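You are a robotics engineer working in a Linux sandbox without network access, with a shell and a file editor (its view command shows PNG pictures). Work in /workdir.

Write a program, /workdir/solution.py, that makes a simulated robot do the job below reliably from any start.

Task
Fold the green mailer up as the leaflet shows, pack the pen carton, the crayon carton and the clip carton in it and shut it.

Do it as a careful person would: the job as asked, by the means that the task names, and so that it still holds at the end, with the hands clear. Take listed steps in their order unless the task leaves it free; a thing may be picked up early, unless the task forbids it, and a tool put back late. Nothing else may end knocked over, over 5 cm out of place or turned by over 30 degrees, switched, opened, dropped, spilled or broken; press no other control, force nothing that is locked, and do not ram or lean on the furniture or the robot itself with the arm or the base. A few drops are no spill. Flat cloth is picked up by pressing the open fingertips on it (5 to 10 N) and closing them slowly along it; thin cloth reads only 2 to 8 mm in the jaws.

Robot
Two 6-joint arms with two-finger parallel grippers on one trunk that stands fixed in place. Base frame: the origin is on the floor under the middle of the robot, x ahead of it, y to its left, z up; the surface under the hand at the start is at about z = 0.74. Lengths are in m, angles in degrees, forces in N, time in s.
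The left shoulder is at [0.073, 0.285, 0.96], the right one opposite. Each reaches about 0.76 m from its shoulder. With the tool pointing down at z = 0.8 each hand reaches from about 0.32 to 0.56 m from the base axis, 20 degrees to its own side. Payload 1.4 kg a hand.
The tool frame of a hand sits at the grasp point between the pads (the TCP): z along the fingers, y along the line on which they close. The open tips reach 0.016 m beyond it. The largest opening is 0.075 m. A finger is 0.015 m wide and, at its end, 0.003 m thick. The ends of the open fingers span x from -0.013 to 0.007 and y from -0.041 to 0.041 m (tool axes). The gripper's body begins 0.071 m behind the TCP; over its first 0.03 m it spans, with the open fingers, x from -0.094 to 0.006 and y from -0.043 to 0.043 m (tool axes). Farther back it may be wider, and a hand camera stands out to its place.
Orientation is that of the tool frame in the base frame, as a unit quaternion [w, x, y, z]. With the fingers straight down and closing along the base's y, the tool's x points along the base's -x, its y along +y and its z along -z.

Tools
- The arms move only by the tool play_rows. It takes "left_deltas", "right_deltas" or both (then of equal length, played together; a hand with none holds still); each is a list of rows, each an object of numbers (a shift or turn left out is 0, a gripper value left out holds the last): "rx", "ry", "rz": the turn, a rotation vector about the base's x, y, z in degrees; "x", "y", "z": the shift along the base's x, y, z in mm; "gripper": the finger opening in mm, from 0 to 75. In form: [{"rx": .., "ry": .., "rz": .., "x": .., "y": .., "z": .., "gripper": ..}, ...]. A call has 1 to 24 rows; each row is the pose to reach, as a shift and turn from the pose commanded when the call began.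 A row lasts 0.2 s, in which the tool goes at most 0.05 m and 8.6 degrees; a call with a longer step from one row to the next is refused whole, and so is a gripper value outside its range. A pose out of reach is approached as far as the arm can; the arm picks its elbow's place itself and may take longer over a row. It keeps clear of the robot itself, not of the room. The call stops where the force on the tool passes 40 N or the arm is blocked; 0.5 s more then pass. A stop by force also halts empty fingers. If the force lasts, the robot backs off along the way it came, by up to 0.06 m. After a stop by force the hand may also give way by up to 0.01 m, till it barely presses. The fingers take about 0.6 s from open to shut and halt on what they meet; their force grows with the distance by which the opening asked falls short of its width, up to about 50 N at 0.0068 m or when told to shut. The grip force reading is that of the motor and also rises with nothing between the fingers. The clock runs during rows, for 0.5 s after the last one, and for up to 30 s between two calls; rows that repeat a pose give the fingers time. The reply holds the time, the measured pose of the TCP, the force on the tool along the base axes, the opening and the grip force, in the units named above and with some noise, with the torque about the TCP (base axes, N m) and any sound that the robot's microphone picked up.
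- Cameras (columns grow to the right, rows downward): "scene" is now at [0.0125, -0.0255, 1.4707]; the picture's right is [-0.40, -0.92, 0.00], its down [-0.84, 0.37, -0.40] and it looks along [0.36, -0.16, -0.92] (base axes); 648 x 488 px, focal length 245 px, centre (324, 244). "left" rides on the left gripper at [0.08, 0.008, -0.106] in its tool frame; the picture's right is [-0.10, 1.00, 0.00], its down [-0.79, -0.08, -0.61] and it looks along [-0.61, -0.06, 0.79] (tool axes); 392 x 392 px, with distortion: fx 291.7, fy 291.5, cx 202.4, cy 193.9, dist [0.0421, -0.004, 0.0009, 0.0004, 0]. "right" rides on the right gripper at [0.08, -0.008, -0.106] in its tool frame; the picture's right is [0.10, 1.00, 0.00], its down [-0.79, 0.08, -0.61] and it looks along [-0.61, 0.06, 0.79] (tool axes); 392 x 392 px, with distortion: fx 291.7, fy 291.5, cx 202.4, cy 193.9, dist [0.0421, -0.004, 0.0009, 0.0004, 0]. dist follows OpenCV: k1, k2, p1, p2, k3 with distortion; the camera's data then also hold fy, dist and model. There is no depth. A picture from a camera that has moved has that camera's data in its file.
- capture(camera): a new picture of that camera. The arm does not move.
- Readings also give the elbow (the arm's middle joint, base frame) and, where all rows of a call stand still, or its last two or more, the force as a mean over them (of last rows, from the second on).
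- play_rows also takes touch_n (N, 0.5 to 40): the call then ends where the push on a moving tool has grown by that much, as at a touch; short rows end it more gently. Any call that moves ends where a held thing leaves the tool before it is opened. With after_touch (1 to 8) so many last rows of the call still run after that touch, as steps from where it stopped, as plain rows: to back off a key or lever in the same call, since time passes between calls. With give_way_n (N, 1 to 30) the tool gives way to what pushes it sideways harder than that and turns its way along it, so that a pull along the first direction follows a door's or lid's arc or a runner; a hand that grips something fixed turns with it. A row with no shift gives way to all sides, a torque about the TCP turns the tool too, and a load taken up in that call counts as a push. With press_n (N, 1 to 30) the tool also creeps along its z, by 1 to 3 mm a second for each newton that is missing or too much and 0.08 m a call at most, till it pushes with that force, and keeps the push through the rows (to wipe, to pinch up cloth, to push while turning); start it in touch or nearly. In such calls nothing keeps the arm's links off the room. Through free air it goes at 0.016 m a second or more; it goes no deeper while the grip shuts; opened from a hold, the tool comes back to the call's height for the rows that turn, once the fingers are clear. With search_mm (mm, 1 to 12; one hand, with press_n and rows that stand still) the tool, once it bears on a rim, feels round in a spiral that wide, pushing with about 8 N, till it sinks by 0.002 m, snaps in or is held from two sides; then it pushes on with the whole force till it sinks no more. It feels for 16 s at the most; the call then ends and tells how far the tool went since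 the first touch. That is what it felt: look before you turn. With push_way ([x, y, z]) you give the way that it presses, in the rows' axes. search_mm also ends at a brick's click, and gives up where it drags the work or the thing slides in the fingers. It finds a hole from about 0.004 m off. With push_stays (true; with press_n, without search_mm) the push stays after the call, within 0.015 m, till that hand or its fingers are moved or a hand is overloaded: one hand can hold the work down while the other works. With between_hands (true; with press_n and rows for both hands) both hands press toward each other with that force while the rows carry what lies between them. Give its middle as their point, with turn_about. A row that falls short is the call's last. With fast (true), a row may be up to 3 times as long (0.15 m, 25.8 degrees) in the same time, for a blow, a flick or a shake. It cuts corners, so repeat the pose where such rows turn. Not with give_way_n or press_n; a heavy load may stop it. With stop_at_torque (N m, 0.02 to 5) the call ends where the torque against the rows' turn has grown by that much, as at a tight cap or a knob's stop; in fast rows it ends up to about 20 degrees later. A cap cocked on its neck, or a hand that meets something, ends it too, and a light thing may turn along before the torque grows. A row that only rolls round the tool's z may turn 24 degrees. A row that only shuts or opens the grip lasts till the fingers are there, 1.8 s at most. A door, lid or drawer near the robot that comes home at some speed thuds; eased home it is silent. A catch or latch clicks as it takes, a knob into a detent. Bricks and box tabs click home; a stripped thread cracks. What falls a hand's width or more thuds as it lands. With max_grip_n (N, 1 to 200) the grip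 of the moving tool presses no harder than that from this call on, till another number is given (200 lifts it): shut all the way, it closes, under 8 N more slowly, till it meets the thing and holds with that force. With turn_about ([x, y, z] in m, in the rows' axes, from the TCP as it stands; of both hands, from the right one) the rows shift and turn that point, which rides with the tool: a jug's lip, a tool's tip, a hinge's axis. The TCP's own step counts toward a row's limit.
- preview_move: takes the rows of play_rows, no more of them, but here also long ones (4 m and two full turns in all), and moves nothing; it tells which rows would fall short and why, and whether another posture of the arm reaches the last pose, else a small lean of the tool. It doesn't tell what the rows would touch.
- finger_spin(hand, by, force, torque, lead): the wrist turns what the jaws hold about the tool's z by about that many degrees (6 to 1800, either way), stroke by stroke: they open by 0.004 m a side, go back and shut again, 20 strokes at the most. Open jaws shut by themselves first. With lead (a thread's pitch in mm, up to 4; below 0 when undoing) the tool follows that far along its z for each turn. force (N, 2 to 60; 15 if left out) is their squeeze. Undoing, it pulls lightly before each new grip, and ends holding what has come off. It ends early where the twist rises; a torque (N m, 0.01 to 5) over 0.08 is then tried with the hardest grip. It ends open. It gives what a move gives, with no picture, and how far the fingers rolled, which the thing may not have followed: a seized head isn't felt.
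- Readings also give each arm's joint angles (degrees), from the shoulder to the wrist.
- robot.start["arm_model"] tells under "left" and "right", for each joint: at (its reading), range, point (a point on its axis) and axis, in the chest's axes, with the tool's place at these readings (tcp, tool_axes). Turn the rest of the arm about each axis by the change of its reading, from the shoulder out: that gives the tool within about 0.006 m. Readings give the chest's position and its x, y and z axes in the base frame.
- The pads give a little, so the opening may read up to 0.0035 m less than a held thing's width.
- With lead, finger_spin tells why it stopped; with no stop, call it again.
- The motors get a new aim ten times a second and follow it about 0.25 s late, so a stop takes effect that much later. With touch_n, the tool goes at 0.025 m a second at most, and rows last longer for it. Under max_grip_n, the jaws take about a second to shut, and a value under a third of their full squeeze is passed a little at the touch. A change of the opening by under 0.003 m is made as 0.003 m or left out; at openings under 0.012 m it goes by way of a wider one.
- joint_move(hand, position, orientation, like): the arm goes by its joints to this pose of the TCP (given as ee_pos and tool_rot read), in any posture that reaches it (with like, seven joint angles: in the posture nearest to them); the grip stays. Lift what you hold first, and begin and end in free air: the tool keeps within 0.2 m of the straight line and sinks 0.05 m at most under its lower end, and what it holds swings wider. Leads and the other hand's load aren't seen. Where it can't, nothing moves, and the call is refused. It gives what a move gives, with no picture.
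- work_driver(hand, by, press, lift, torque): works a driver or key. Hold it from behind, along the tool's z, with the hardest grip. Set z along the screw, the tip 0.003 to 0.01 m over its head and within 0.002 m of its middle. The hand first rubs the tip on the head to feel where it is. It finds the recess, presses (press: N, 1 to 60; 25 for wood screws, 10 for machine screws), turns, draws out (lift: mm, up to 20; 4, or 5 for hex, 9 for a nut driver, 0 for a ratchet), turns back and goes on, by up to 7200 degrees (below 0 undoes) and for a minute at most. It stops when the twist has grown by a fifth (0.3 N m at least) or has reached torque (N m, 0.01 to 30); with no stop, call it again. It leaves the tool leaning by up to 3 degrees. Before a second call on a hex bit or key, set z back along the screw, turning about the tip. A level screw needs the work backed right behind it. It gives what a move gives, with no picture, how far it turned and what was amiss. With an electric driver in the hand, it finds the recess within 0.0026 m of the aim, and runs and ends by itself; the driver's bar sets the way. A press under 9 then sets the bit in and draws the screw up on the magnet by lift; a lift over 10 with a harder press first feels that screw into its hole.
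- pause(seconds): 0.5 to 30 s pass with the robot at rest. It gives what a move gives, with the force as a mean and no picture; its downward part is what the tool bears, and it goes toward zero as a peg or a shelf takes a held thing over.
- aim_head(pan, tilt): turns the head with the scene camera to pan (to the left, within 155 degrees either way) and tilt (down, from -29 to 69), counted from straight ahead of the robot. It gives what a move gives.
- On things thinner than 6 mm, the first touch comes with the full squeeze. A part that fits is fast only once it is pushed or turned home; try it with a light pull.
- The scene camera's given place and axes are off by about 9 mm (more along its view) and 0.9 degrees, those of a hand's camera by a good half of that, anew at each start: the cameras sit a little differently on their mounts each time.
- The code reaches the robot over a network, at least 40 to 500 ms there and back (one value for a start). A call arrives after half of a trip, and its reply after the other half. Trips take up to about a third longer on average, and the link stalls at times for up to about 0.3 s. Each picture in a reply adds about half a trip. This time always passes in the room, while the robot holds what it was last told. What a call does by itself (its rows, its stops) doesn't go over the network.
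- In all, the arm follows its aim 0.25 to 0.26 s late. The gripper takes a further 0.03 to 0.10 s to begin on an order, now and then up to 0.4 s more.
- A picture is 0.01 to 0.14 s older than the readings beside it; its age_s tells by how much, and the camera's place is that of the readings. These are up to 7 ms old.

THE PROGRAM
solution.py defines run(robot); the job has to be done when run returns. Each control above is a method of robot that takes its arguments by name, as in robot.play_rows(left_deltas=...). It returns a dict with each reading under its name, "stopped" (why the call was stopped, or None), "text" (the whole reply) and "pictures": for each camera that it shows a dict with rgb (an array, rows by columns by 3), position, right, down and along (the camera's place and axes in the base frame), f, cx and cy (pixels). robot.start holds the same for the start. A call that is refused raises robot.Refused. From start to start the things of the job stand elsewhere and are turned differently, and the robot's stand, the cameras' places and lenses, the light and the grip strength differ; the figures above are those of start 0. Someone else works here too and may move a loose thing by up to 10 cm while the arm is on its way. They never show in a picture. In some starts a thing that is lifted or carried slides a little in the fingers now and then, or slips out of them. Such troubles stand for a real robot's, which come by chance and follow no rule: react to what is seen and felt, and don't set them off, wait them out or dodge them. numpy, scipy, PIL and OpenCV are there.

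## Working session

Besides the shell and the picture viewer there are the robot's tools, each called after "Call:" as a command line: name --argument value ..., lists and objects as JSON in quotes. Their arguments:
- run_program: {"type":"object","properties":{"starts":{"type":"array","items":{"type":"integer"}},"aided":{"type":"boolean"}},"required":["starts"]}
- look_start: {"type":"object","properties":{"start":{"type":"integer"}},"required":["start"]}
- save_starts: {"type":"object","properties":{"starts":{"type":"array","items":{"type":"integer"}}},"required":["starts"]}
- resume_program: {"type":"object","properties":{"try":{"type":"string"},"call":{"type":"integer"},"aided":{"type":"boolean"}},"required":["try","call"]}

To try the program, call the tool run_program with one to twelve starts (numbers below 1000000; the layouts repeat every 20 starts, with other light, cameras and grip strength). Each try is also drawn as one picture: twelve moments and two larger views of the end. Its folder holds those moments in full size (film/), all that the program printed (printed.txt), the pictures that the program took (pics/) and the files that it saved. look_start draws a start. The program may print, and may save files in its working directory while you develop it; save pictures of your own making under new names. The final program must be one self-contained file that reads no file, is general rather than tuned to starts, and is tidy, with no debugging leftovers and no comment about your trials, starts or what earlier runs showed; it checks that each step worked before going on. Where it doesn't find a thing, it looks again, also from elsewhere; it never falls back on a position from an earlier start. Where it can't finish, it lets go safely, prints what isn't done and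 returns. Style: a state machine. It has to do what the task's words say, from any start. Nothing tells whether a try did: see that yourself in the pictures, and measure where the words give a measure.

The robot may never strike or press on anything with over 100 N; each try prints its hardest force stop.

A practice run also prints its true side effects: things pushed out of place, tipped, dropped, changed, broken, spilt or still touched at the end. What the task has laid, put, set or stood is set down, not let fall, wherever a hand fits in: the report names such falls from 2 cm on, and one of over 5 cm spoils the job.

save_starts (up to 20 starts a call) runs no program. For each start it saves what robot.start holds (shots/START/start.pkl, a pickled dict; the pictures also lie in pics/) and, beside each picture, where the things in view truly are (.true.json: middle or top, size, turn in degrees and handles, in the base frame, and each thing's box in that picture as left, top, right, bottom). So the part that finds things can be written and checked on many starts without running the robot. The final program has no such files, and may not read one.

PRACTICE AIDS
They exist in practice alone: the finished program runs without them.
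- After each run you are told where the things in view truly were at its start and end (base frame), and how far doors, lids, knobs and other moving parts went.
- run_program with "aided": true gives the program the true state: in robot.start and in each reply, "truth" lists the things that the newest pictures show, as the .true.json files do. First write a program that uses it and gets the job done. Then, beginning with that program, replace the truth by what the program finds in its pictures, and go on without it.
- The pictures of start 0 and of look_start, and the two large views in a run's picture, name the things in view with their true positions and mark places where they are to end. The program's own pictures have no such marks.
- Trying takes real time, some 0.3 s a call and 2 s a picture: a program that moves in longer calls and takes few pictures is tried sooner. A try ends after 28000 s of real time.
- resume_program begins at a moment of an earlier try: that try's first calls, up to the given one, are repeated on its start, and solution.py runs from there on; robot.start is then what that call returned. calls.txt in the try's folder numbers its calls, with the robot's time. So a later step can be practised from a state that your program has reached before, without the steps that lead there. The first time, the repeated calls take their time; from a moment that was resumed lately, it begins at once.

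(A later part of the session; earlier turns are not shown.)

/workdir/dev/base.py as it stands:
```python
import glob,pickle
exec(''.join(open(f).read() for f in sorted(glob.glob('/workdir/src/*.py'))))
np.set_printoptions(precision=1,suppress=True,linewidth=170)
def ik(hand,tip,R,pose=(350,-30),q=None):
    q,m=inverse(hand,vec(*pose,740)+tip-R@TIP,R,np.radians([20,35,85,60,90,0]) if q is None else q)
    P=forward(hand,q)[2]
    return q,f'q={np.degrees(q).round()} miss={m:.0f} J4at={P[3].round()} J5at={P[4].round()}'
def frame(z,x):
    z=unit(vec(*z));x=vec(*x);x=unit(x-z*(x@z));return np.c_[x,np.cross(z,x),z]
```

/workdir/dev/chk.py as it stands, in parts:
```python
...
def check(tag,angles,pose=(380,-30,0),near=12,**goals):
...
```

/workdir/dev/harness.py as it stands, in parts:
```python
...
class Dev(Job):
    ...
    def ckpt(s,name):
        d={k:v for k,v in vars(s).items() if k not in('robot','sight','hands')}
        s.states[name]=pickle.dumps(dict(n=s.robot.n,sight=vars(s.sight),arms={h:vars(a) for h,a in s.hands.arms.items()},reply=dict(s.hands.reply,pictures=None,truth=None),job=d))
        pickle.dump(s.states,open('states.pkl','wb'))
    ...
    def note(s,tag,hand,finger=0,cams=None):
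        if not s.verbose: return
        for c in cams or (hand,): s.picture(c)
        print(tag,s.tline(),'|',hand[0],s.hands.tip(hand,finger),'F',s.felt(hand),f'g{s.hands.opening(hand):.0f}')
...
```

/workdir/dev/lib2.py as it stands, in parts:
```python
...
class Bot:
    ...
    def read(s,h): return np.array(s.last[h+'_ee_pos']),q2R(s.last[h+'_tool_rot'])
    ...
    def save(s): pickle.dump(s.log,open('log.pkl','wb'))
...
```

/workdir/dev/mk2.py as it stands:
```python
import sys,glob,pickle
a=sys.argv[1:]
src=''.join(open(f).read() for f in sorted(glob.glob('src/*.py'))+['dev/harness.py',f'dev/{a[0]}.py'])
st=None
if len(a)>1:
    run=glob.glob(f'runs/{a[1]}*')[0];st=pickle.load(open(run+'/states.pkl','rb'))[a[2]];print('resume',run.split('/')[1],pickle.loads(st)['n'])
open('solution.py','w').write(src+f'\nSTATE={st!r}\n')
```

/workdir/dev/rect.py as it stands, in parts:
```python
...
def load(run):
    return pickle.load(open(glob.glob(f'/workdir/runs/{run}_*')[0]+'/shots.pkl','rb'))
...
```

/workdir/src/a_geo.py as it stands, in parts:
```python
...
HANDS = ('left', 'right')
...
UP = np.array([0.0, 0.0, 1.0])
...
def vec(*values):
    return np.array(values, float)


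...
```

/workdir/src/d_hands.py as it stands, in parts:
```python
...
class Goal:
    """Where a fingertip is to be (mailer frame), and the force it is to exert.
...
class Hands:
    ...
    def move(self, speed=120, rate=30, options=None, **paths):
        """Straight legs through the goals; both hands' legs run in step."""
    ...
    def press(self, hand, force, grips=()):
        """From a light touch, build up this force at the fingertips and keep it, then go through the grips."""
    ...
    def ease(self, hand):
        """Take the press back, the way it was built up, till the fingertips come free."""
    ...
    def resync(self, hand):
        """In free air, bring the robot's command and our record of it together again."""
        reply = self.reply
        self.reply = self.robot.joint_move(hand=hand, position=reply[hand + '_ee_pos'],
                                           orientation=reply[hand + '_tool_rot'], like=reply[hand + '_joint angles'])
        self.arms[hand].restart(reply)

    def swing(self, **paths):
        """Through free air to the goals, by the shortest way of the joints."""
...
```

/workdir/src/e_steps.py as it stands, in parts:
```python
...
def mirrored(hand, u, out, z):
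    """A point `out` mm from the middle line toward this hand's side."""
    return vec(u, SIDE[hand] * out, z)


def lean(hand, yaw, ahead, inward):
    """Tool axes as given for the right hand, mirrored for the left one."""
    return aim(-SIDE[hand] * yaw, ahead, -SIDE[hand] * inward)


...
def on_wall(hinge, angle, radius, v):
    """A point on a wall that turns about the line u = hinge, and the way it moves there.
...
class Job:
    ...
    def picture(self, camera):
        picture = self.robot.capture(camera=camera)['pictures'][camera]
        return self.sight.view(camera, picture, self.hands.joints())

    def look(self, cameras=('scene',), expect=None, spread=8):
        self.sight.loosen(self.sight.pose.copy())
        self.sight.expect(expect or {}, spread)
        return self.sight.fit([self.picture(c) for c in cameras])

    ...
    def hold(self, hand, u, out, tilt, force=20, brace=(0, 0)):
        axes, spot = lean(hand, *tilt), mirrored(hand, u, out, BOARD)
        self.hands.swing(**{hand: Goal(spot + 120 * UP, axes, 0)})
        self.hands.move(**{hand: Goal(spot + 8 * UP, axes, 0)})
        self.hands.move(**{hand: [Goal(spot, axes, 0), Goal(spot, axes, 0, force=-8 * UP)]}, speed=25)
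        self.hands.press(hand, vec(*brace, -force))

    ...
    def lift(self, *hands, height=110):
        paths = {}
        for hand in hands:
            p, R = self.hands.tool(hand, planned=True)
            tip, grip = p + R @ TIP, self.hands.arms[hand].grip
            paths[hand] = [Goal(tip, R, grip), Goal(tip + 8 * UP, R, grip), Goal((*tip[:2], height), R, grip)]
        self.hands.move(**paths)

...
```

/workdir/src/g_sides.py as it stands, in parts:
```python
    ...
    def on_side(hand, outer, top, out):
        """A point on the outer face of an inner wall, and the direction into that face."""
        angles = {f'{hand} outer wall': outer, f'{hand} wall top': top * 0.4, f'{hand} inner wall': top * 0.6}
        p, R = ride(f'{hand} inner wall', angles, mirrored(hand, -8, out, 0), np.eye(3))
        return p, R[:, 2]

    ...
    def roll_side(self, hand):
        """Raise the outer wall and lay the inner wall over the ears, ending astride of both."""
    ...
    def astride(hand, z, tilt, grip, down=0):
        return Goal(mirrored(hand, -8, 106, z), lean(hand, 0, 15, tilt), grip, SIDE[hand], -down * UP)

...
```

```bash
cd /workdir
cat > dev/z10.py <<'E'
def job(j):
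    H=j.hands;hand='right'
    j.hold('left',0,45,(80,5,25),20);j.look();j.ckpt('held')
    j.roll_side('right');j.ckpt('astride')
    for z,t,g in ((38,7,42),(32,0,26),(30,0,14),(30,0,0),(30,0,30),(30,0,0),(30,0,30),(30,0,0)):
        H.move(right=[j.astride(hand,z,t,g)]*3,speed=40);j.note(f'pinch{g}','right',0,('scene',))
    j.picture('right');j.ckpt('pinched')
E
python dev/mk2.py z10 047 nudged
```

```text
resume 047_start8 249
```

Call:
resume_program --try "047_start8" --call 249 --aided true

```text
start 8: the program ran to its end; ended at 396 s after 13 calls; force stops 0; side effects: pen mailer is still touched; pen mailer right side is still touched; pen mailer right inner is still touched; picture: runs/049_start8/film.png
truly, at the start (base frame, m): green mailer middle [0.373, -0.047, 0.741], turned -86.0 degrees; pen carton middle [0.566, 0.187, 0.748], turned -64.0 degrees; green mailer inside top [0.377, -0.047, 0.743], turned -86.0 degrees; crayon carton middle [0.404, 0.281, 0.748], turned -97.0 degrees; clip carton middle [0.422, -0.38, 0.749], turned -116.0 degrees; green mailer right front ear middle [0.291, -0.179, 0.741], turned to -0.0 degrees (shut 90.0, open 0.0); green mailer front wall middle [0.28, -0.054, 0.741], turned to 0.0 degrees (shut 90.0, open 0.0); green mailer right outer wall middle [0.383, -0.187, 0.741], turned to -0.0 degrees (shut 90.0, open 0.0); green mailer right wall top middle [0.386, -0.226, 0.741], turned to 0.0 degrees (shut 90.0, open 0.0); green mailer right inner wall middle [0.389, -0.265, 0.741], turned to 0.0 degrees (shut 90.0, open 0.0); green mailer right back ear middle [0.473, -0.165, 0.741], turned to 0.0 degrees (shut 90.0, open 0.0); green mailer back wall middle [0.466, -0.04, 0.741],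 turned to -0.0 degrees (shut 90.0, open 0.0); green mailer left front ear middle [0.272, 0.071, 0.741], turned to -0.0 degrees (shut 90.0, open 0.0); green mailer left outer wall middle [0.363, 0.093, 0.741], turned to -0.0 degrees (shut 90.0, open 0.0); green mailer right lid wing middle [0.565, -0.152, 0.741], turned to 0.0 degrees (shut 90.0, open 0.0); green mailer left back ear middle [0.455, 0.085, 0.741], turned to 0.0 degrees (shut 90.0, open 0.0)
truly, at the end (base frame, m): green mailer middle [0.391, -0.045, 0.741], turned -85.0 degrees; green mailer inside top [0.395, -0.045, 0.743], turned -85.0 degrees; crayon carton middle [0.404, 0.281, 0.748], turned -97.0 degrees; clip carton middle [0.422, -0.38, 0.749], turned -116.0 degrees; green mailer right inner wall middle [0.397, -0.128, 0.787], turned to 109.6 degrees (shut 90.0, open 0.0); green mailer right wall top middle [0.399, -0.147, 0.817], turned to 44.7 degrees (shut 90.0, open 0.0); green mailer right outer wall middle [0.399, -0.149, 0.778], turned to 89.3 degrees (shut 90.0, open 0.0); green mailer right front ear middle [0.352, -0.149, 0.784], turned to 89.2 degrees (shut 90.0, open 0.0); green mailer right back ear middle [0.446, -0.141, 0.784], turned to 89.2 degrees (shut 90.0, open 0.0); green mailer left back ear middle [0.43, 0.067, 0.783], turned to 70.1 degrees (shut 90.0, open 0.0); green mailer left front ear middle [0.334, 0.059, 0.783], turned to 71.0 degrees (shut 90.0, open 0.0); green mailer left outer wall middle [0.38, 0.094, 0.742], turned to 0.0 degrees (shut 90.0, open 0.0); green mailer back wall middle [0.461, -0.04, 0.775], turned to 67.0 degrees (shut 90.0, open 0.0); green mailer front wall middle [0.32, -0.051, 0.775], turned to 66.8 degrees (shut 90.0, open 0.0);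 green mailer left wall top middle [0.376, 0.134, 0.742], turned to -0.0 degrees (shut 90.0, open 0.0); green mailer right lid wing middle [0.51, -0.154, 0.858], turned to 20.3 degrees (shut 90.0, open 0.0)
truly, parts that move: green mailer right front ear turns from 90 (shut) to 0 (open) degrees: -0 at the start, -0 to 109 on the way, 89.2 at the end; green mailer front wall turns from 90 (shut) to 0 (open) degrees: 0 at the start, 0 to 71.5 on the way, 66.8 at the end; green mailer right outer wall turns from 90 (shut) to 0 (open) degrees: -0 at the start, -0 to 95.9 on the way, 89.3 at the end; green mailer right wall top turns from 90 (shut) to 0 (open) degrees: 0 at the start, 0 to 60.4 on the way, 44.7 at the end; green mailer right inner wall turns from 90 (shut) to 0 (open) degrees: 0 at the start, 0 to 109.6 on the way, 109.6 at the end; green mailer right back ear turns from 90 (shut) to 0 (open) degrees: 0 at the start, 0 to 109.4 on the way, 89.2 at the end; green mailer back wall turns from 90 (shut) to 0 (open) degrees: -0 at the start, -0 to 74.6 on the way, 67 at the end; green mailer left front ear turns from 90 (shut) to 0 (open) degrees: -0 at the start, -0 to 71.1 on the way, 71 at the end
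  look bw=75 fw=72 lbe=70 lfe=71 lid=-14 rfe=75 riw=15 @391,-45,5 | est [383.  -32.7   6.7] 0.7 rbe~73 rwt~4 rlw~21
astride bw=68 fw=67 lbe=70 lfe=71 rbe=109 rfe=109 riw=48 rlw=20 row=96 rwt=60 @391,-45,5 | r [  -6.3 -103.8   50.2] F [ 0.8  0.8 -4.9] g52
pinch42 bw=67 fw=67 lbe=70 lfe=71 rbe=88 rfe=88 riw=77 rlw=20 row=88 rwt=56 @391,-45,5 | r [ -6.7 -83.7  46.9] F [ 0.7  0.5 -4.1] g42
  !! 262 {'stopped in row 4 (right hand)': 'the held thing left the tool; the commanded pose is now the measured one'}
TROUBLE a move was broken off: stopped in row 4 (right hand): the held thing left the tool; the commanded pose is now the measured one
```

```bash
cd /workdir
cat > dev/c1.py <<'E'
exec(open('dev/chk.py').read())
A={'front wall':72,'back wall':75,'lid':-14,'right outer wall':50,'right wall top':30,'right inner wall':25,'right lid wing':20,**{f'{h} {w} ear':71 for h in HANDS for w in('front','back')}}
for yaw in (90,-85):
  for t in (0,10):
    check(f'A{yaw},{t}',A,(383,-33,6.7),left=Goal((0,113,72),lean('left',yaw,0,t),75,0,(0,0,-15)),right=Goal((-8,-106,45),lean('right',0,15,14),52,-1))
B=dict(A,**{'front wall':90,'back wall':90,'right outer wall':90,'right wall top':60,'right inner wall':70})
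check('B',B,(383,-33,6.7),left=Goal((0,113,64),lean('left',90,0,5),25,0,(0,0,-20)),right=Goal((-8,-106,30),lean('right',0,15,0),14,-1))
for w,ahead in (('front',-1),('back',1)):
  for ang,out in ((50,150),(50,80),(86,80)):
    p,n=on_wall(56.5,ang,42,-out);m=vec(ahead,1,1)
    check(f'n {w} {ang} {out}',dict(A,**{f'{w} wall':max(ang,68)}),(383,-33,6.7),right=Goal((p-7*n)*m,lean('right',-78,2-5*ahead,40),0))
E
python dev/c1.py
```

```text
A90,0: [l tip+1>lbe:0 tip-1>lfe:0] [r body>riw:0 f-1>rfe:4 f-1>riw:0 tip-1>rfe:4] gap 56/56 (J5m-J5m)
A90,10: [l tip+1>lbe:0 tip-1>lfe:0] [r body>riw:0 f-1>rfe:4 f-1>riw:0 tip-1>rfe:4] gap 77/77 (corner-corner)
A-85,0: [l IK 2.]: [ 30.  27. 108.  46.  90. 118.]] [r body>riw:0 f-1>rfe:4 f-1>riw:0 tip-1>rfe:4]
A-85,10: [l J6lim0 tip+1>lfe:0 tip-1>lbe:0] [r body>riw:0 f-1>rfe:4 f-1>riw:0 tip-1>rfe:4] gap 105/105 (cam-rail)
B: [l tip+1>lbe:2 tip-1>lfe:2] [r body>lid:10 body>rlw:0 f+1>riw:0 f+1>row:10 f+1>rwt:5 f-1>rbe:2 f-1>rfe:0 f-1>riw:7 f-1>row:1 f-1>rwt:2 tip+1>row:10 tip-1>rbe:5 tip-1>rfe:0 tip-1>row:1] gap 43/43 (J5m-J5m)
n front 50 150: [r bodyz28]
n front 50 80: [r bodyz28 body>riw:3 f+1>fw:0 f+1>rfe:0 f-1>fw:11 tip+1>fw:10]
n front 86 80: [r body>riw:1 f+1>fw:0 f+1>rfe:0 f+1>riw:0 f+1>row:0 f+1>rwt:0 f-1>fw:4 f-1>rfe:5 f-1>riw:12 f-1>row:3 f-1>rwt:9 tip+1>fw:0 tip+1>rfe:0 tip-1>fw:3 tip-1>rfe:4]
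n back 50 150: [r bodyz32]
n back 50 80: [r bodyz32 body>riw:0 body>rlw:1 f+1>bw:6 f+1>lid:10 f+1>rbe:7 f+1>rlw:6 f-1>bw:0 f-1>lid:10 f-1>rbe:0 f-1>rlw:0 tip-1>bw:7]
n back 86 80: [r body>riw:0 body>rlw:0 cam>rlw:3 f+1>bw:4 f+1>lid:5 f+1>rbe:6 f+1>rlw:5 f-1>bw:0 f-1>lid:5 f-1>rbe:0 f-1>riw:0 f-1>rlw:0 f-1>row:7 f-1>rwt:9 tip+1>bw:4 tip+1>rbe:10 tip-1>bw:0 tip-1>rbe:6]
```

```bash
cd /workdir; cat > dev/z11.py <<'E'
def job(j):
    H=j.hands;axes=lean('left',90,0,8)
    def on(out,z,grip,down,u=0): return Goal(mirrored('left',u,out,z),axes,grip,0,-down*UP)
    H.swing(left=on(110,130,75,0));j.look(('scene','left'))
    H.move(left=on(111,82,75,0));j.note('over','left',0,('left',))
    H.move(left=[on(111,73,75,0),on(111,72,75,5)],speed=25);j.note('on','left',0,('scene','left'));j.ckpt('on')
    H.move(left=[on(111,71,64,12)]*2,speed=25);j.note('pressed','left',0,('scene',))
    hand='right';finger=1
    def push(outer, top, tilt, grip, force):
        p, n = j.on_side(hand, outer, top, 229)
        return Goal(p - 3 * n * (outer < 80), lean(hand, 0, 15, tilt), grip, finger, force * n)
    under = [Goal(mirrored(hand, -8, w, z), lean(hand, 0, 15, 45), 0) for w, z in ((280, 60), (262, 15), (232, 14))]
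    H.move(right=under)
    H.move(right=[push(*s) for s in ((3, 48, 45, 0, 1), (12, 66, 45, 25, 1.5), (32, 72, 45, 60, 1.5), (52, 74, 45, 75, 1.5),(72, 78, 42, 72, 2))],speed=80)
    j.note('half','right',1,('scene',));j.ckpt('half')
    for z,g,f in ((69,54,17),(67,44,19),(65,34,20),(64,24,20)):
        H.move(left=[on(110,z,g,f)]*2,speed=25);j.note(f'draw{g}','left',0,('scene',))
    j.picture('left');j.ckpt('drawn')
    H.move(right=[push(88, 92, 30, 62, 1),j.astride(hand,45,14,52)],speed=80);j.note('astride','right',0,('scene',));j.ckpt('astride')
    for z,t,g in ((38,7,42),(32,0,26),(30,0,14),(30,0,0)):
        try: H.move(right=[j.astride(hand,z,t,g)]*2,speed=40)
        except Trouble as e: print(e)
        j.note(f'pinch{g}','right',0,('scene',))
    j.picture('left');j.picture('right');j.ckpt('pinched')
E
python dev/mk2.py z11 047 nudged
```

```text
resume 047_start8 249
```

Call:
resume_program --try "047_start8" --call 249 --aided true

```text
start 8: the program ran to its end; ended at 398 s after 34 calls; force stops 0; side effects: pen mailer left front ear is still touched; pen mailer right side is still touched; pen mailer right inner is still touched; picture: runs/050_start8/film.png
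truly, at the start (base frame, m): green mailer middle [0.373, -0.047, 0.741], turned -86.0 degrees; pen carton middle [0.566, 0.187, 0.748], turned -64.0 degrees; green mailer inside top [0.377, -0.047, 0.743], turned -86.0 degrees; crayon carton middle [0.404, 0.281, 0.748], turned -97.0 degrees; clip carton middle [0.422, -0.38, 0.749], turned -116.0 degrees; green mailer right front ear middle [0.291, -0.179, 0.741], turned to -0.0 degrees (shut 90.0, open 0.0); green mailer front wall middle [0.28, -0.054, 0.741], turned to 0.0 degrees (shut 90.0, open 0.0); green mailer right outer wall middle [0.383, -0.187, 0.741], turned to -0.0 degrees (shut 90.0, open 0.0); green mailer right wall top middle [0.386, -0.226, 0.741], turned to 0.0 degrees (shut 90.0, open 0.0); green mailer right inner wall middle [0.389, -0.265, 0.741], turned to 0.0 degrees (shut 90.0, open 0.0); green mailer right back ear middle [0.473, -0.165, 0.741], turned to 0.0 degrees (shut 90.0, open 0.0); green mailer back wall middle [0.466, -0.04, 0.741], turned to -0.0 degrees (shut 90.0, open 0.0); green mailer left front ear middle [0.272, 0.071, 0.741], turned to -0.0 degrees (shut 90.0, open 0.0); green mailer left outer wall middle [0.363, 0.093, 0.741], turned to -0.0 degrees (shut 90.0, open 0.0); green mailer right lid wing middle [0.565, -0.152, 0.741], turned to 0.0 degrees (shut 90.0, open 0.0); green mailer left back ear middle [0.455, 0.085, 0.741], turned to 0.0 degrees (shut 90.0, open 0.0)
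truly, at the end (base frame, m): green mailer middle [0.391, -0.043, 0.742], turned -83.0 degrees; pen carton middle [0.566, 0.187, 0.748], turned -64.0 degrees; green mailer inside top [0.395, -0.042, 0.743], turned -83.0 degrees; crayon carton middle [0.404, 0.281, 0.748], turned -97.0 degrees; clip carton middle [0.422, -0.38, 0.749], turned -116.0 degrees; green mailer right inner wall middle [0.401, -0.127, 0.787], turned to 117.4 degrees (shut 90.0, open 0.0); green mailer right wall top middle [0.403, -0.143, 0.817], turned to 38.7 degrees (shut 90.0, open 0.0); green mailer right outer wall middle [0.403, -0.145, 0.778], turned to 89.9 degrees (shut 90.0, open 0.0); green mailer right front ear middle [0.359, -0.147, 0.783], turned to 89.4 degrees (shut 90.0, open 0.0); green mailer left front ear middle [0.329, 0.065, 0.781], turned to 54.3 degrees (shut 90.0, open 0.0); green mailer left outer wall middle [0.374, 0.096, 0.742], turned to 0.1 degrees (shut 90.0, open 0.0); green mailer left back ear middle [0.422, 0.076, 0.781], turned to 54.5 degrees (shut 90.0, open 0.0); green mailer left wall top middle [0.369, 0.136, 0.742], turned to -0.0 degrees (shut 90.0, open 0.0); green mailer left inner wall middle [0.365, 0.175, 0.742], turned to -0.0 degrees (shut 90.0, open 0.0); green mailer front wall middle [0.323, -0.051, 0.776], turned to 72.1 degrees (shut 90.0, open 0.0); green mailer back wall middle [0.455, -0.035, 0.777], turned to 76.1 degrees (shut 90.0, open 0.0)
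truly, parts that move: green mailer right front ear turns from 90 (shut) to 0 (open) degrees: -0 at the start, -0 to 89.5 on the way, 89.4 at the end; green mailer front wall turns from 90 (shut) to 0 (open) degrees: 0 at the start, 0 to 74.5 on the way, 72.1 at the end; green mailer right outer wall turns from 90 (shut) to 0 (open) degrees: -0 at the start, -0.1 to 89.9 on the way, 89.9 at the end; green mailer right wall top turns from 90 (shut) to 0 (open) degrees: 0 at the start, 0 to 38.7 on the way, 38.7 at the end; green mailer right inner wall turns from 90 (shut) to 0 (open) degrees: 0 at the start, 0 to 119.5 on the way, 117.4 at the end; green mailer right back ear turns from 90 (shut) to 0 (open) degrees: 0 at the start, 0 to 89.8 on the way, 89.7 at the end; green mailer back wall turns from 90 (shut) to 0 (open) degrees: -0 at the start, -0 to 84.2 on the way, 76.1 at the end; green mailer left front ear turns from 90 (shut) to 0 (open) degrees: -0 at the start, -0 to 71.1 on the way, 54.3 at the end
  look bw=75 fw=72 lbe=70 lfe=71 lid=-14 riw=15 rwt=4 @391,-45,5 | est [382.7 -32.1   6.7] 0.76 rfe~76 rbe~73 rlw~21
over bw=75 fw=72 lbe=70 lfe=71 lid=-14 riw=15 rwt=4 @391,-45,5 | l [  0.4 112.4  81.7] F [ 0.6 -0.1 -2.9] g75
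on bw=76 fw=72 lbe=65 lfe=71 lid=-14 riw=15 rwt=4 @391,-45,5 | l [ -1.5 115.5  69.7] F [ 0.3 -0.2 -6.5] g75
pressed bw=84 fw=74 lbe=49 lfe=61 lid=-14 riw=15 rwt=4 @391,-45,5 tilt1 | l [ -3.3 123.1  64.9] F [ -0.2  -0.7 -10.7] g64
half lbe=41 lfe=49 rbe=87 rfe=85 riw=51 rlw=20 row=75 rwt=22 @391,-45,5 | r [ -8.2 -87.2 102.1] F [ 0.1  1.4 -2.6] g72
draw54 lbe=45 lfe=48 rbe=86 rfe=86 riw=51 rlw=20 row=75 rwt=22 @391,-45,5 | l [ -5.3 129.9  60.5] F [-0.4 -1.6 -9.4] g54
draw44 lbe=52 lfe=44 rbe=85 rfe=88 riw=51 rlw=20 row=75 rwt=22 @391,-45,5 | l [ -3.3 132.4  56.1] F [-1.  -1.8 -8.4] g44
draw34 lbe=54 lfe=46 rbe=85 rfe=89 riw=52 rlw=20 row=75 rwt=22 @389,-45,6 | l [ -6.3 132.   52.1] F [-0.6 -1.7 -8.5] g34
draw24 lbe=54 lfe=55 rbe=85 rfe=84 riw=52 rlw=20 row=75 rwt=21 @389,-44,6 | l [-16.7 131.7  39.1] F [-0.4 -0.4 -0.9] g24
astride fw=72 lbe=54 lfe=55 rbe=89 rfe=89 riw=95 row=90 rwt=23 @389,-43,6 | r [ -6.9 -79.2  53.3] F [-0.1  0.  -1.8] g52
pinch42 fw=72 lbe=54 lfe=56 rbe=89 rfe=89 riw=114 row=89 rwt=22 @389,-41,6 | r [ -5.7 -81.5  44.1] F [ 0.2 -0.4 -3.1] g42
pinch26 fw=72 lbe=54 lfe=56 rbe=90 rfe=89 riw=119 row=90 rwt=29 @389,-41,7 | r [ -4.9 -83.8  42. ] F [ 1.5 -1.  -7.4] g29
pinch14 fw=72 lbe=54 lfe=56 rbe=90 rfe=90 riw=119 row=90 rwt=34 @389,-40,7 | r [ -4.  -88.   41.7] F [ 2.1 -1.  -9.3] g24
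pinch0 fw=72 lbe=54 lfe=54 rbe=90 rfe=89 riw=117 row=90 rwt=38 @391,-43,7 | r [ -2.5 -91.1  42.1] F [ 1.9 -1.5 -7.1] g23
```

```bash
cd /workdir
python - <<'E'
import pickle,glob,numpy as np
from PIL import Image
ims=[]
for r in ('043','046','047','050','040'):
    for s in pickle.load(open(glob.glob(f'runs/{r}*')[0]+'/shots.pkl','rb')):
        if s['name']!='scene': print(r,s['n'],s['name'],round(s['grip'][s['name']]),end='; ');ims.append((s['grip'][s['name']],s['pic']['rgb']))
ims.sort(key=lambda a:a[0])
sel=[ims[0],ims[len(ims)//2],ims[-1]]
W=Image.new('RGB',(1800,600))
for i,(g,a) in enumerate(sel):
    a=(255*(np.asarray(a)/255.)**0.5).astype('uint8')
    W.paste(Image.fromarray(a).resize((600,600),Image.LANCZOS),(600*i,0))
W.save('v/a.png');print([s[0] for s in sel])
E
```

```text
043 240 right 53; 043 258 right 52; 043 261 right 40; 043 264 right 27; 043 267 right 23; 043 270 right 22; 043 273 right 40; 043 277 right 75; 046 179 left 0; 046 187 left 0; 046 207 right 0; 046 215 right 0; 046 218 right 60; 046 221 right 60; 046 223 right 60; 046 225 right 61; 046 227 right 60; 046 230 right 60; 046 248 left 75; 047 255 left 75; 050 252 left 75; 050 254 left 75; 050 257 left 75; 050 271 left 24; 050 282 left 24; 050 283 right 23; 040 125 left 75; 040 126 right 75; 040 143 right 50; 040 146 right 34; 040 165 left 75; 040 166 right 75; [0.0, 59.9, 75.1]
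```

View /workdir/v/a.png

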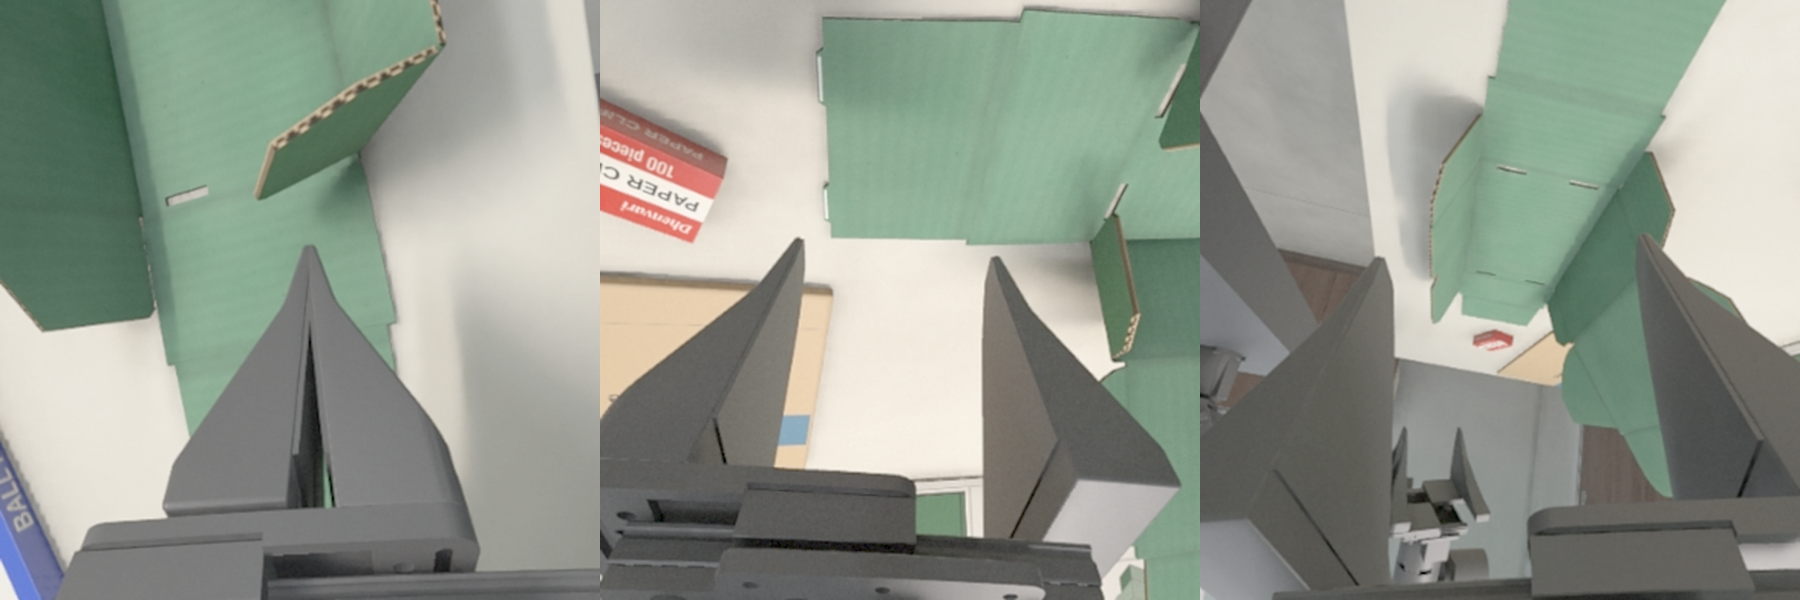

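```bash
cd /workdir
cat dev/z6.py; cat runs/045*/printed.txt | cut -c1-170; python - <<'E'
import pickle,glob
for r in ('040','045'):
    try: print(r,{k:pickle.loads(v)['n'] for k,v in pickle.load(open(glob.glob(f'/workdir/runs/{r}*')[0]+'/states.pkl','rb')).items()})
    except Exception as e: print(e)
E
cat runs/040*/printed.txt | cut -c1-170
```

```text
def front_push(angle, extra=None, back=0, up=0,v=-60,tilt=(30,25),force=None):
    p, n = on_wall(-56.5, 180 - angle, 55, v)
    n, out = -n, unit(p - vec(-56.5, v, BOARD / 2))
    axes = lean('right', 90, *tilt)
    normal, inward = blend(angle, (70, 1, 0),(100, 3.5, -0.5), (135, 7, -1.2), (150, 9, -1.5))
    if force is None: force = 0 * n if extra is None else (normal + extra) * n - inward * out
    return Goal(p - 2 * n - vec(back, 0, -up), axes, 38, 1, force)
def job(j):
    H=j.hands;push=front_push
    j.hold('left', 18, 25, (72, 0, 25), 22, (-2, 0));j.look()
    H.swing(right=push(70,back=20,up=50));H.move(right=[push(70,back=15),push(70)],speed=60)
    H.move(right=[push(a,0) for a in (85,100)],speed=80);j.note('100','right',1,('scene',))
    H.move(right=[push(a,0) for a in (115,130)]+[push(140,force=(3,0,-10))],speed=80);j.note('140','right',1,('scene',));j.ckpt('140')
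    j.unhold('left');H.swing(left=Goal(mirrored('left', -40, 260, 170), lean('left', 70, 0, 30), 75))
    H.move(right=[push(142,force=(2,0,-11),tilt=(8,8))]);j.note('vert','right',1,('scene',));j.ckpt('vert')
    for a,f in ((150,14),(158,17),(165,20),(170,23)):
        H.move(right=[push(a,force=(1.5,0,-f),tilt=(8,8))]*2,speed=40);j.note(f'press{f}','right',1,('scene',));print(H.reply['right_ft_force'])
    H.move(right=[push(140,force=(0,0,-5),tilt=(8,8)),push(115,tilt=(15,8)),push(85,tilt=(25,8),back=10),push(70,back=30),push(70,back=30,up=70)],speed=80)
    j.look(('scene','right'),{'front wall':88,'right front ear':-15,'left front ear':-15});j.ckpt('over')
  look bw=70 fw=70 lid=-14 @391,-47,4 | est [383.6 -34.1   5.9] 0.77 tf~-2 rlw~21
100 bw=70 fw=106 lid=-14 rlw=20 @391,-47,4 | r [-41.8 -60.   58.1] F [ 2.  -0.1 -0.2] g38
140 bw=70 fw=138 lfe=-7 lid=-14 rfe=-7 rlw=20 @391,-47,4 | r [-14.  -61.1  41.9] F [  8.4   2.  -17.3] g37
vert bw=70 fw=145 lfe=-18 lid=-14 rfe=-18 rlw=20 @391,-47,4 | r [-10.3 -59.2  35.1] F [ 1.6 -0.2 -8.6] g38
press14 bw=70 fw=146 lfe=-21 lid=-14 rfe=-21 rlw=20 @391,-47,4 | r [ -9.4 -59.5  33.1] F [  3.3  -0.2 -15.8] g38
[-2.4, -0.8, 14.7]
press17 bw=70 fw=148 lfe=-27 lid=-14 rfe=-27 rlw=20 @391,-47,4 | r [ -8.  -59.3  30.9] F [  4.3  -0.3 -19.2] g38
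[-4.2, -0.8, 17.5]
press20 bw=70 fw=150 lfe=-33 lid=-14 rfe=-33 rlw=20 @391,-47,4 | r [ -6.7 -59.5  29.1] F [  5.4  -0.1 -22.5] g38
[-4.7, -0.1, 20.9]
press23 bw=70 fw=153 lfe=-43 lid=-14 rfe=-43 rlw=20 @391,-47,4 | r [ -5.3 -59.4  26.6] F [  5.8  -0.1 -24.1] g38
[-5.4, -0.6, 22.0]
  look bw=70 fw=79 lfe=-21 lid=-14 rfe=-21 rlw=20 @390,-50,4 | est [382.1 -37.9   5.7] 0.84 tf~-2
040 {'back': 126, 'dragged': 133, 'front': 166}
045 {'140': 178, 'vert': 189, 'over': 200}
  a122/119+0.0 bw=122 fw=21 lid=-9 rlw=20 tf=-3 @368,-45,3 | r [ 24.7 -63.3  65.8] F [-4.9  0.7 -2.6] g0
  a131/133+-0.8 bw=130 fw=21 lid=-18 rlw=20 tf=-6 @368,-45,3 | r [ 16.1 -63.   59.4] F [-6.4  1.1 -5.3] g0
  a137/142+-0.8 bw=136 fw=21 lbe=-2 lid=-27 rbe=-2 rlw=20 tf=-6 @368,-45,3 | r [ 12.1 -62.8  52.2] F [-6.2  1.7 -7.1] g0
  a140/147+-0.3 bw=138 fw=21 lbe=-7 lid=-30 rbe=-7 rlw=20 tf=-6 @368,-46,3 | r [ 10.7 -62.1  48.4] F [-6.7  1.4 -7.9] g0
  a141/147+0.4 bw=139 fw=21 lbe=-9 lid=-31 rbe=-9 rlw=20 tf=-6 @368,-46,3 | r [  9.6 -62.2  47.7] F [-7.3  1.3 -8.2] g0
  a142/147+1.0 bw=140 fw=21 lbe=-11 lid=-33 rbe=-11 rlw=20 tf=-6 @368,-46,3 | r [  8.7 -62.4  46.8] F [-7.9  0.8 -8.1] g0
  a143/147+1.5 bw=141 fw=21 lbe=-12 lid=-33 rbe=-12 rlw=20 tf=-6 @368,-46,3 | r [  8.2 -62.4  46.4] F [-8.   0.7 -8.1] g0
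  look rlw=20 @366,-43,3 | est [359.2 -32.    5. ] 0.62 fw~22 bw~75 lid~-15
  look rlw=20 @385,-45,1 | est [378.5 -33.1   2.6] 0.97 fw~17 bw~72 lid~-17
  look bw=70 fw=21 lid=-14 @385,-45,1 | est [377.6 -33.2   2.6] 0.82 tf~-3 rlw~21
engaged bw=70 fw=25 lid=-14 @385,-45,1 | r [-116.   -64.2   12.6] F [ 1.9  0.4 -0.6] g50
up bw=70 fw=82 lid=-14 @391,-48,4 | r [-54.2 -70.1  61.1] F [ 8.2  2.3 -6.5] g34
  a111/104+0.0 bw=70 fw=100 lid=-14 rlw=20 @392,-48,4 | r [-35.6 -69.3  61. ] F [ 4.3  0.6 -0.9] g34
  a130/125+-1.3 bw=70 fw=122 lid=-14 rlw=20 @392,-48,4 | r [-15.2 -68.4  53.6] F [ 4.2  0.5 -3.2] g34
  a145/144+-2.0 bw=70 fw=139 lfe=-7 lid=-14 rfe=-7 rlw=20 @392,-48,4 | r [ -2.1 -67.5  42.4] F [  8.3   2.  -10.6] g34
  look rlw=20 @391,-47,4 | est [383.4 -34.4   5.9] 0.73 fw~71 bw~71 lid~-15
```

```bash
cd /workdir; cat > dev/c2.py <<'E'
exec(open('dev/chk.py').read())
A={'front wall':146,'back wall':70,'lid':-14,'left front ear':-25,'right front ear':-25}
p,n=on_wall(-56.5,180-146,55,-60);pl,_=on_wall(-56.5,180-146,60,75)
for t in (10,20):
  check('p',A,(383,-34,6),right=Goal(p+2*n,lean('right',90,8,8),38,1,(0,0,-20)),left=Goal(pl+2*n,lean('left',90,8,t),0,0,(0,0,-20)))
E
python dev/c2.py
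cat > dev/z12.py <<'E'
def job(j):
    H=j.hands
    p,n=on_wall(-56.5,180-145,60,75);ax=lean('left',90,8,15)
    H.swing(left=Goal(p+90*UP,ax,0));H.move(left=Goal(p+12*UP,ax,0));H.move(left=[Goal(p+2*n,ax,0),Goal(p+2*n,ax,0,force=-8*UP)],speed=25)
    j.note('L on','left',0,('scene',));j.ckpt('both')
    for f in (20,30):
        for h in HANDS:
            H.press(h,vec(1.5,0,-f));j.note(f'{h}{f}',h,0,('scene',));print(H.reply['left_ft_force'],H.reply['right_ft_force'])
    j.ckpt('pressed')
    H.ease('left');j.lift('left',height=120);H.resync('left');j.note('L off','left',0,('scene',))
    H.ease('right');j.note('eased','right',1,('scene',))
    ax=lean('right',90,25,8)
    H.move(right=[Goal((-30,-60,62),ax,38,1),Goal((-60,-60,66),ax,38,1),Goal((-95,-60,66),ax,38,1),Goal((-95,-60,130),ax,38,1)],speed=80);H.resync('right')
    j.look(('scene','right'),{'front wall':88,'right front ear':-25,'left front ear':-25});j.ckpt('over')
E
python dev/mk2.py z12 045 vert
```

```text
p: [r tip+1>fw:0] [l f+1>fw:10 tip+1>fw:0 tip-1>fw:0] gap -37/-37 (J5m-J5m)
p: [r tip+1>fw:0] [l f+1>fw:9 f-1>fw:12 tip+1>fw:0 tip-1>fw:0] gap -4/-4 (J5m-J5m)
resume 045_start8 189
```

```bash
cd /workdir; sed -i 's/60,75)/60,85)/; s/(10,20)/(26,32)/' dev/c2.py; python dev/c2.py; sed -i "s/60,75);ax=lean('left',90,8,15)/60,85);ax=lean('left',90,8,28)/" dev/z12.py; python dev/mk2.py z12 045 vert
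```

```text
p: [r tip+1>fw:0] [l f+1>fw:8 f+1>lfe:7 f-1>fw:11 f-1>lfe:10 tip+1>fw:0 tip+1>lfe:5 tip-1>fw:0 tip-1>lfe:6] gap 12/12 (corner-corner)
p: [r tip+1>fw:0] [l f+1>fw:6 f+1>lfe:6 f-1>fw:10 f-1>lfe:9 tip+1>fw:0 tip+1>lfe:4 tip-1>fw:0 tip-1>lfe:6] gap 23/23 (corner-corner)
resume 045_start8 189
```

```bash
cd /workdir; sed -i "s/lean('left',90,8,28)/lean('left',90,8,32)/" dev/z12.py; python dev/mk2.py z12 045 vert
```

```text
resume 045_start8 189
```

Call:
resume_program --try "045_start8" --call 189 --aided true

```text
start 8: the program ran to its end; ended at 302 s after 13 calls; force stops 1, the hardest at 40 N; side effects: pen mailer front is still touched; picture: runs/051_start8/film.png
truly, at the start (base frame, m): green mailer middle [0.373, -0.047, 0.741], turned -86.0 degrees; pen carton middle [0.566, 0.187, 0.748], turned -64.0 degrees; green mailer inside top [0.377, -0.047, 0.743], turned -86.0 degrees; crayon carton middle [0.404, 0.281, 0.748], turned -97.0 degrees; clip carton middle [0.422, -0.38, 0.749], turned -116.0 degrees; green mailer right front ear middle [0.291, -0.179, 0.741], turned to -0.0 degrees (shut 90.0, open 0.0); green mailer front wall middle [0.28, -0.054, 0.741], turned to 0.0 degrees (shut 90.0, open 0.0); green mailer right outer wall middle [0.383, -0.187, 0.741], turned to -0.0 degrees (shut 90.0, open 0.0); green mailer right wall top middle [0.386, -0.226, 0.741], turned to 0.0 degrees (shut 90.0, open 0.0); green mailer right inner wall middle [0.389, -0.265, 0.741], turned to 0.0 degrees (shut 90.0, open 0.0); green mailer right back ear middle [0.473, -0.165, 0.741], turned to 0.0 degrees (shut 90.0, open 0.0); green mailer back wall middle [0.466, -0.04, 0.741], turned to -0.0 degrees (shut 90.0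, open 0.0); green mailer left front ear middle [0.272, 0.071, 0.741], turned to -0.0 degrees (shut 90.0, open 0.0); green mailer left outer wall middle [0.363, 0.093, 0.741], turned to -0.0 degrees (shut 90.0, open 0.0); green mailer right lid wing middle [0.565, -0.152, 0.741], turned to 0.0 degrees (shut 90.0, open 0.0); green mailer left back ear middle [0.455, 0.085, 0.741], turned to 0.0 degrees (shut 90.0, open 0.0)
truly, at the end (base frame, m): green mailer middle [0.411, -0.045, 0.741], turned -90.0 degrees; pen carton middle [0.566, 0.187, 0.748], turned -64.0 degrees; green mailer inside top [0.415, -0.045, 0.743], turned -90.0 degrees; clip carton middle [0.422, -0.38, 0.749], turned -116.0 degrees; green mailer left front ear middle [0.375, 0.074, 0.774], turned to -38.0 degrees (shut 90.0, open 0.0); green mailer right front ear middle [0.375, -0.165, 0.774], turned to -39.4 degrees (shut 90.0, open 0.0); green mailer left outer wall middle [0.411, 0.095, 0.742], turned to 0.0 degrees (shut 90.0, open 0.0); green mailer front wall middle [0.385, -0.045, 0.761], turned to 147.1 degrees (shut 90.0, open 0.0); green mailer right outer wall middle [0.411, -0.185, 0.742], turned to 0.2 degrees (shut 90.0, open 0.0); green mailer right back ear middle [0.48, -0.171, 0.774], turned to -0.9 degrees (shut 90.0, open 0.0); green mailer left wall top middle [0.411, 0.134, 0.742], turned to -0.0 degrees (shut 90.0, open 0.0); green mailer left back ear middle [0.48, 0.08, 0.774], turned to -0.9 degrees (shut 90.0, open 0.0); green mailer back wall middle [0.48, -0.045, 0.776], turned to 68.9 degrees (shut 90.0, open 0.0); green mailer right wall top middle [0.411, -0.225, 0.742], turned to -0.1 degrees (shut 90.0, open 0.0); green mailer left inner wall middle [0.411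, 0.174, 0.742], turned to -0.0 degrees (shut 90.0, open 0.0); green mailer right lid wing middle [0.517, -0.163, 0.86], turned to 19.9 degrees (shut 90.0, open 0.0)
truly, parts that move: green mailer right front ear turns from 90 (shut) to 0 (open) degrees: -0 at the start, -63.7 to -0 on the way, -39.4 at the end; green mailer front wall turns from 90 (shut) to 0 (open) degrees: 0 at the start, 0 to 158.1 on the way, 147.1 at the end; green mailer right outer wall turns from 90 (shut) to 0 (open) degrees: -0 at the start, -0 to 0.2 on the way, 0.2 at the end; green mailer right wall top turns from 90 (shut) to 0 (open) degrees: 0 at the start, -0.1 to 0 on the way, -0.1 at the end; green mailer right inner wall turns from 90 (shut) to 0 (open) degrees: 0 at the start, 0 to 0 on the way, -0 at the end; green mailer right back ear turns from 90 (shut) to 0 (open) degrees: 0 at the start, -1 to 0 on the way, -0.9 at the end; green mailer back wall turns from 90 (shut) to 0 (open) degrees: -0 at the start, -0 to 70.1 on the way, 68.9 at the end; green mailer left front ear turns from 90 (shut) to 0 (open) degrees: -0 at the start, -59.6 to -0 on the way, -38 at the end
L on bw=70 fw=147 lfe=-24 rfe=-24 rlw=20 @391,-47,4 | l [-8.9 86.  39.5] F [  1.1  -2.2 -10.4] g0
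left20 bw=70 fw=158 lfe=-60 rfe=-62 @391,-47,4 | l [-4.8 89.  26.9] F [-7.   7.3 -8.5] g0
[-0.9, -0.2, 17.7] [-0.5, 0.3, 1.5]
right20 bw=70 fw=158 lfe=-59 rfe=-64 @391,-47,4 | r [  2.8 -63.4  21.8] F [-6.5 -1.1  9.4] g38
[-0.6, -1.7, 19.0] [-1.6, -0.1, 18.5]
left30 bw=70 fw=157 lfe=-51 rfe=-62 @391,-47,4 | l [-10.   92.6  18.2] F [ 24.4 -43.6 -92.9] g0
[-7.7, 4.9, 34.7] [-0.4, 0.3, 21.8]
  !! 202 {'stopped in row 13 (left hand)': 'the force on the tool passed its limit at 40 N (the readings are from after the stop); the commanded pose is now the measured one'}
TROUBLE a move was broken off: stopped in row 13 (left hand): the force on the tool passed its limit at 40 N (the readings are from after the stop); the commanded pose is now the measured one
```

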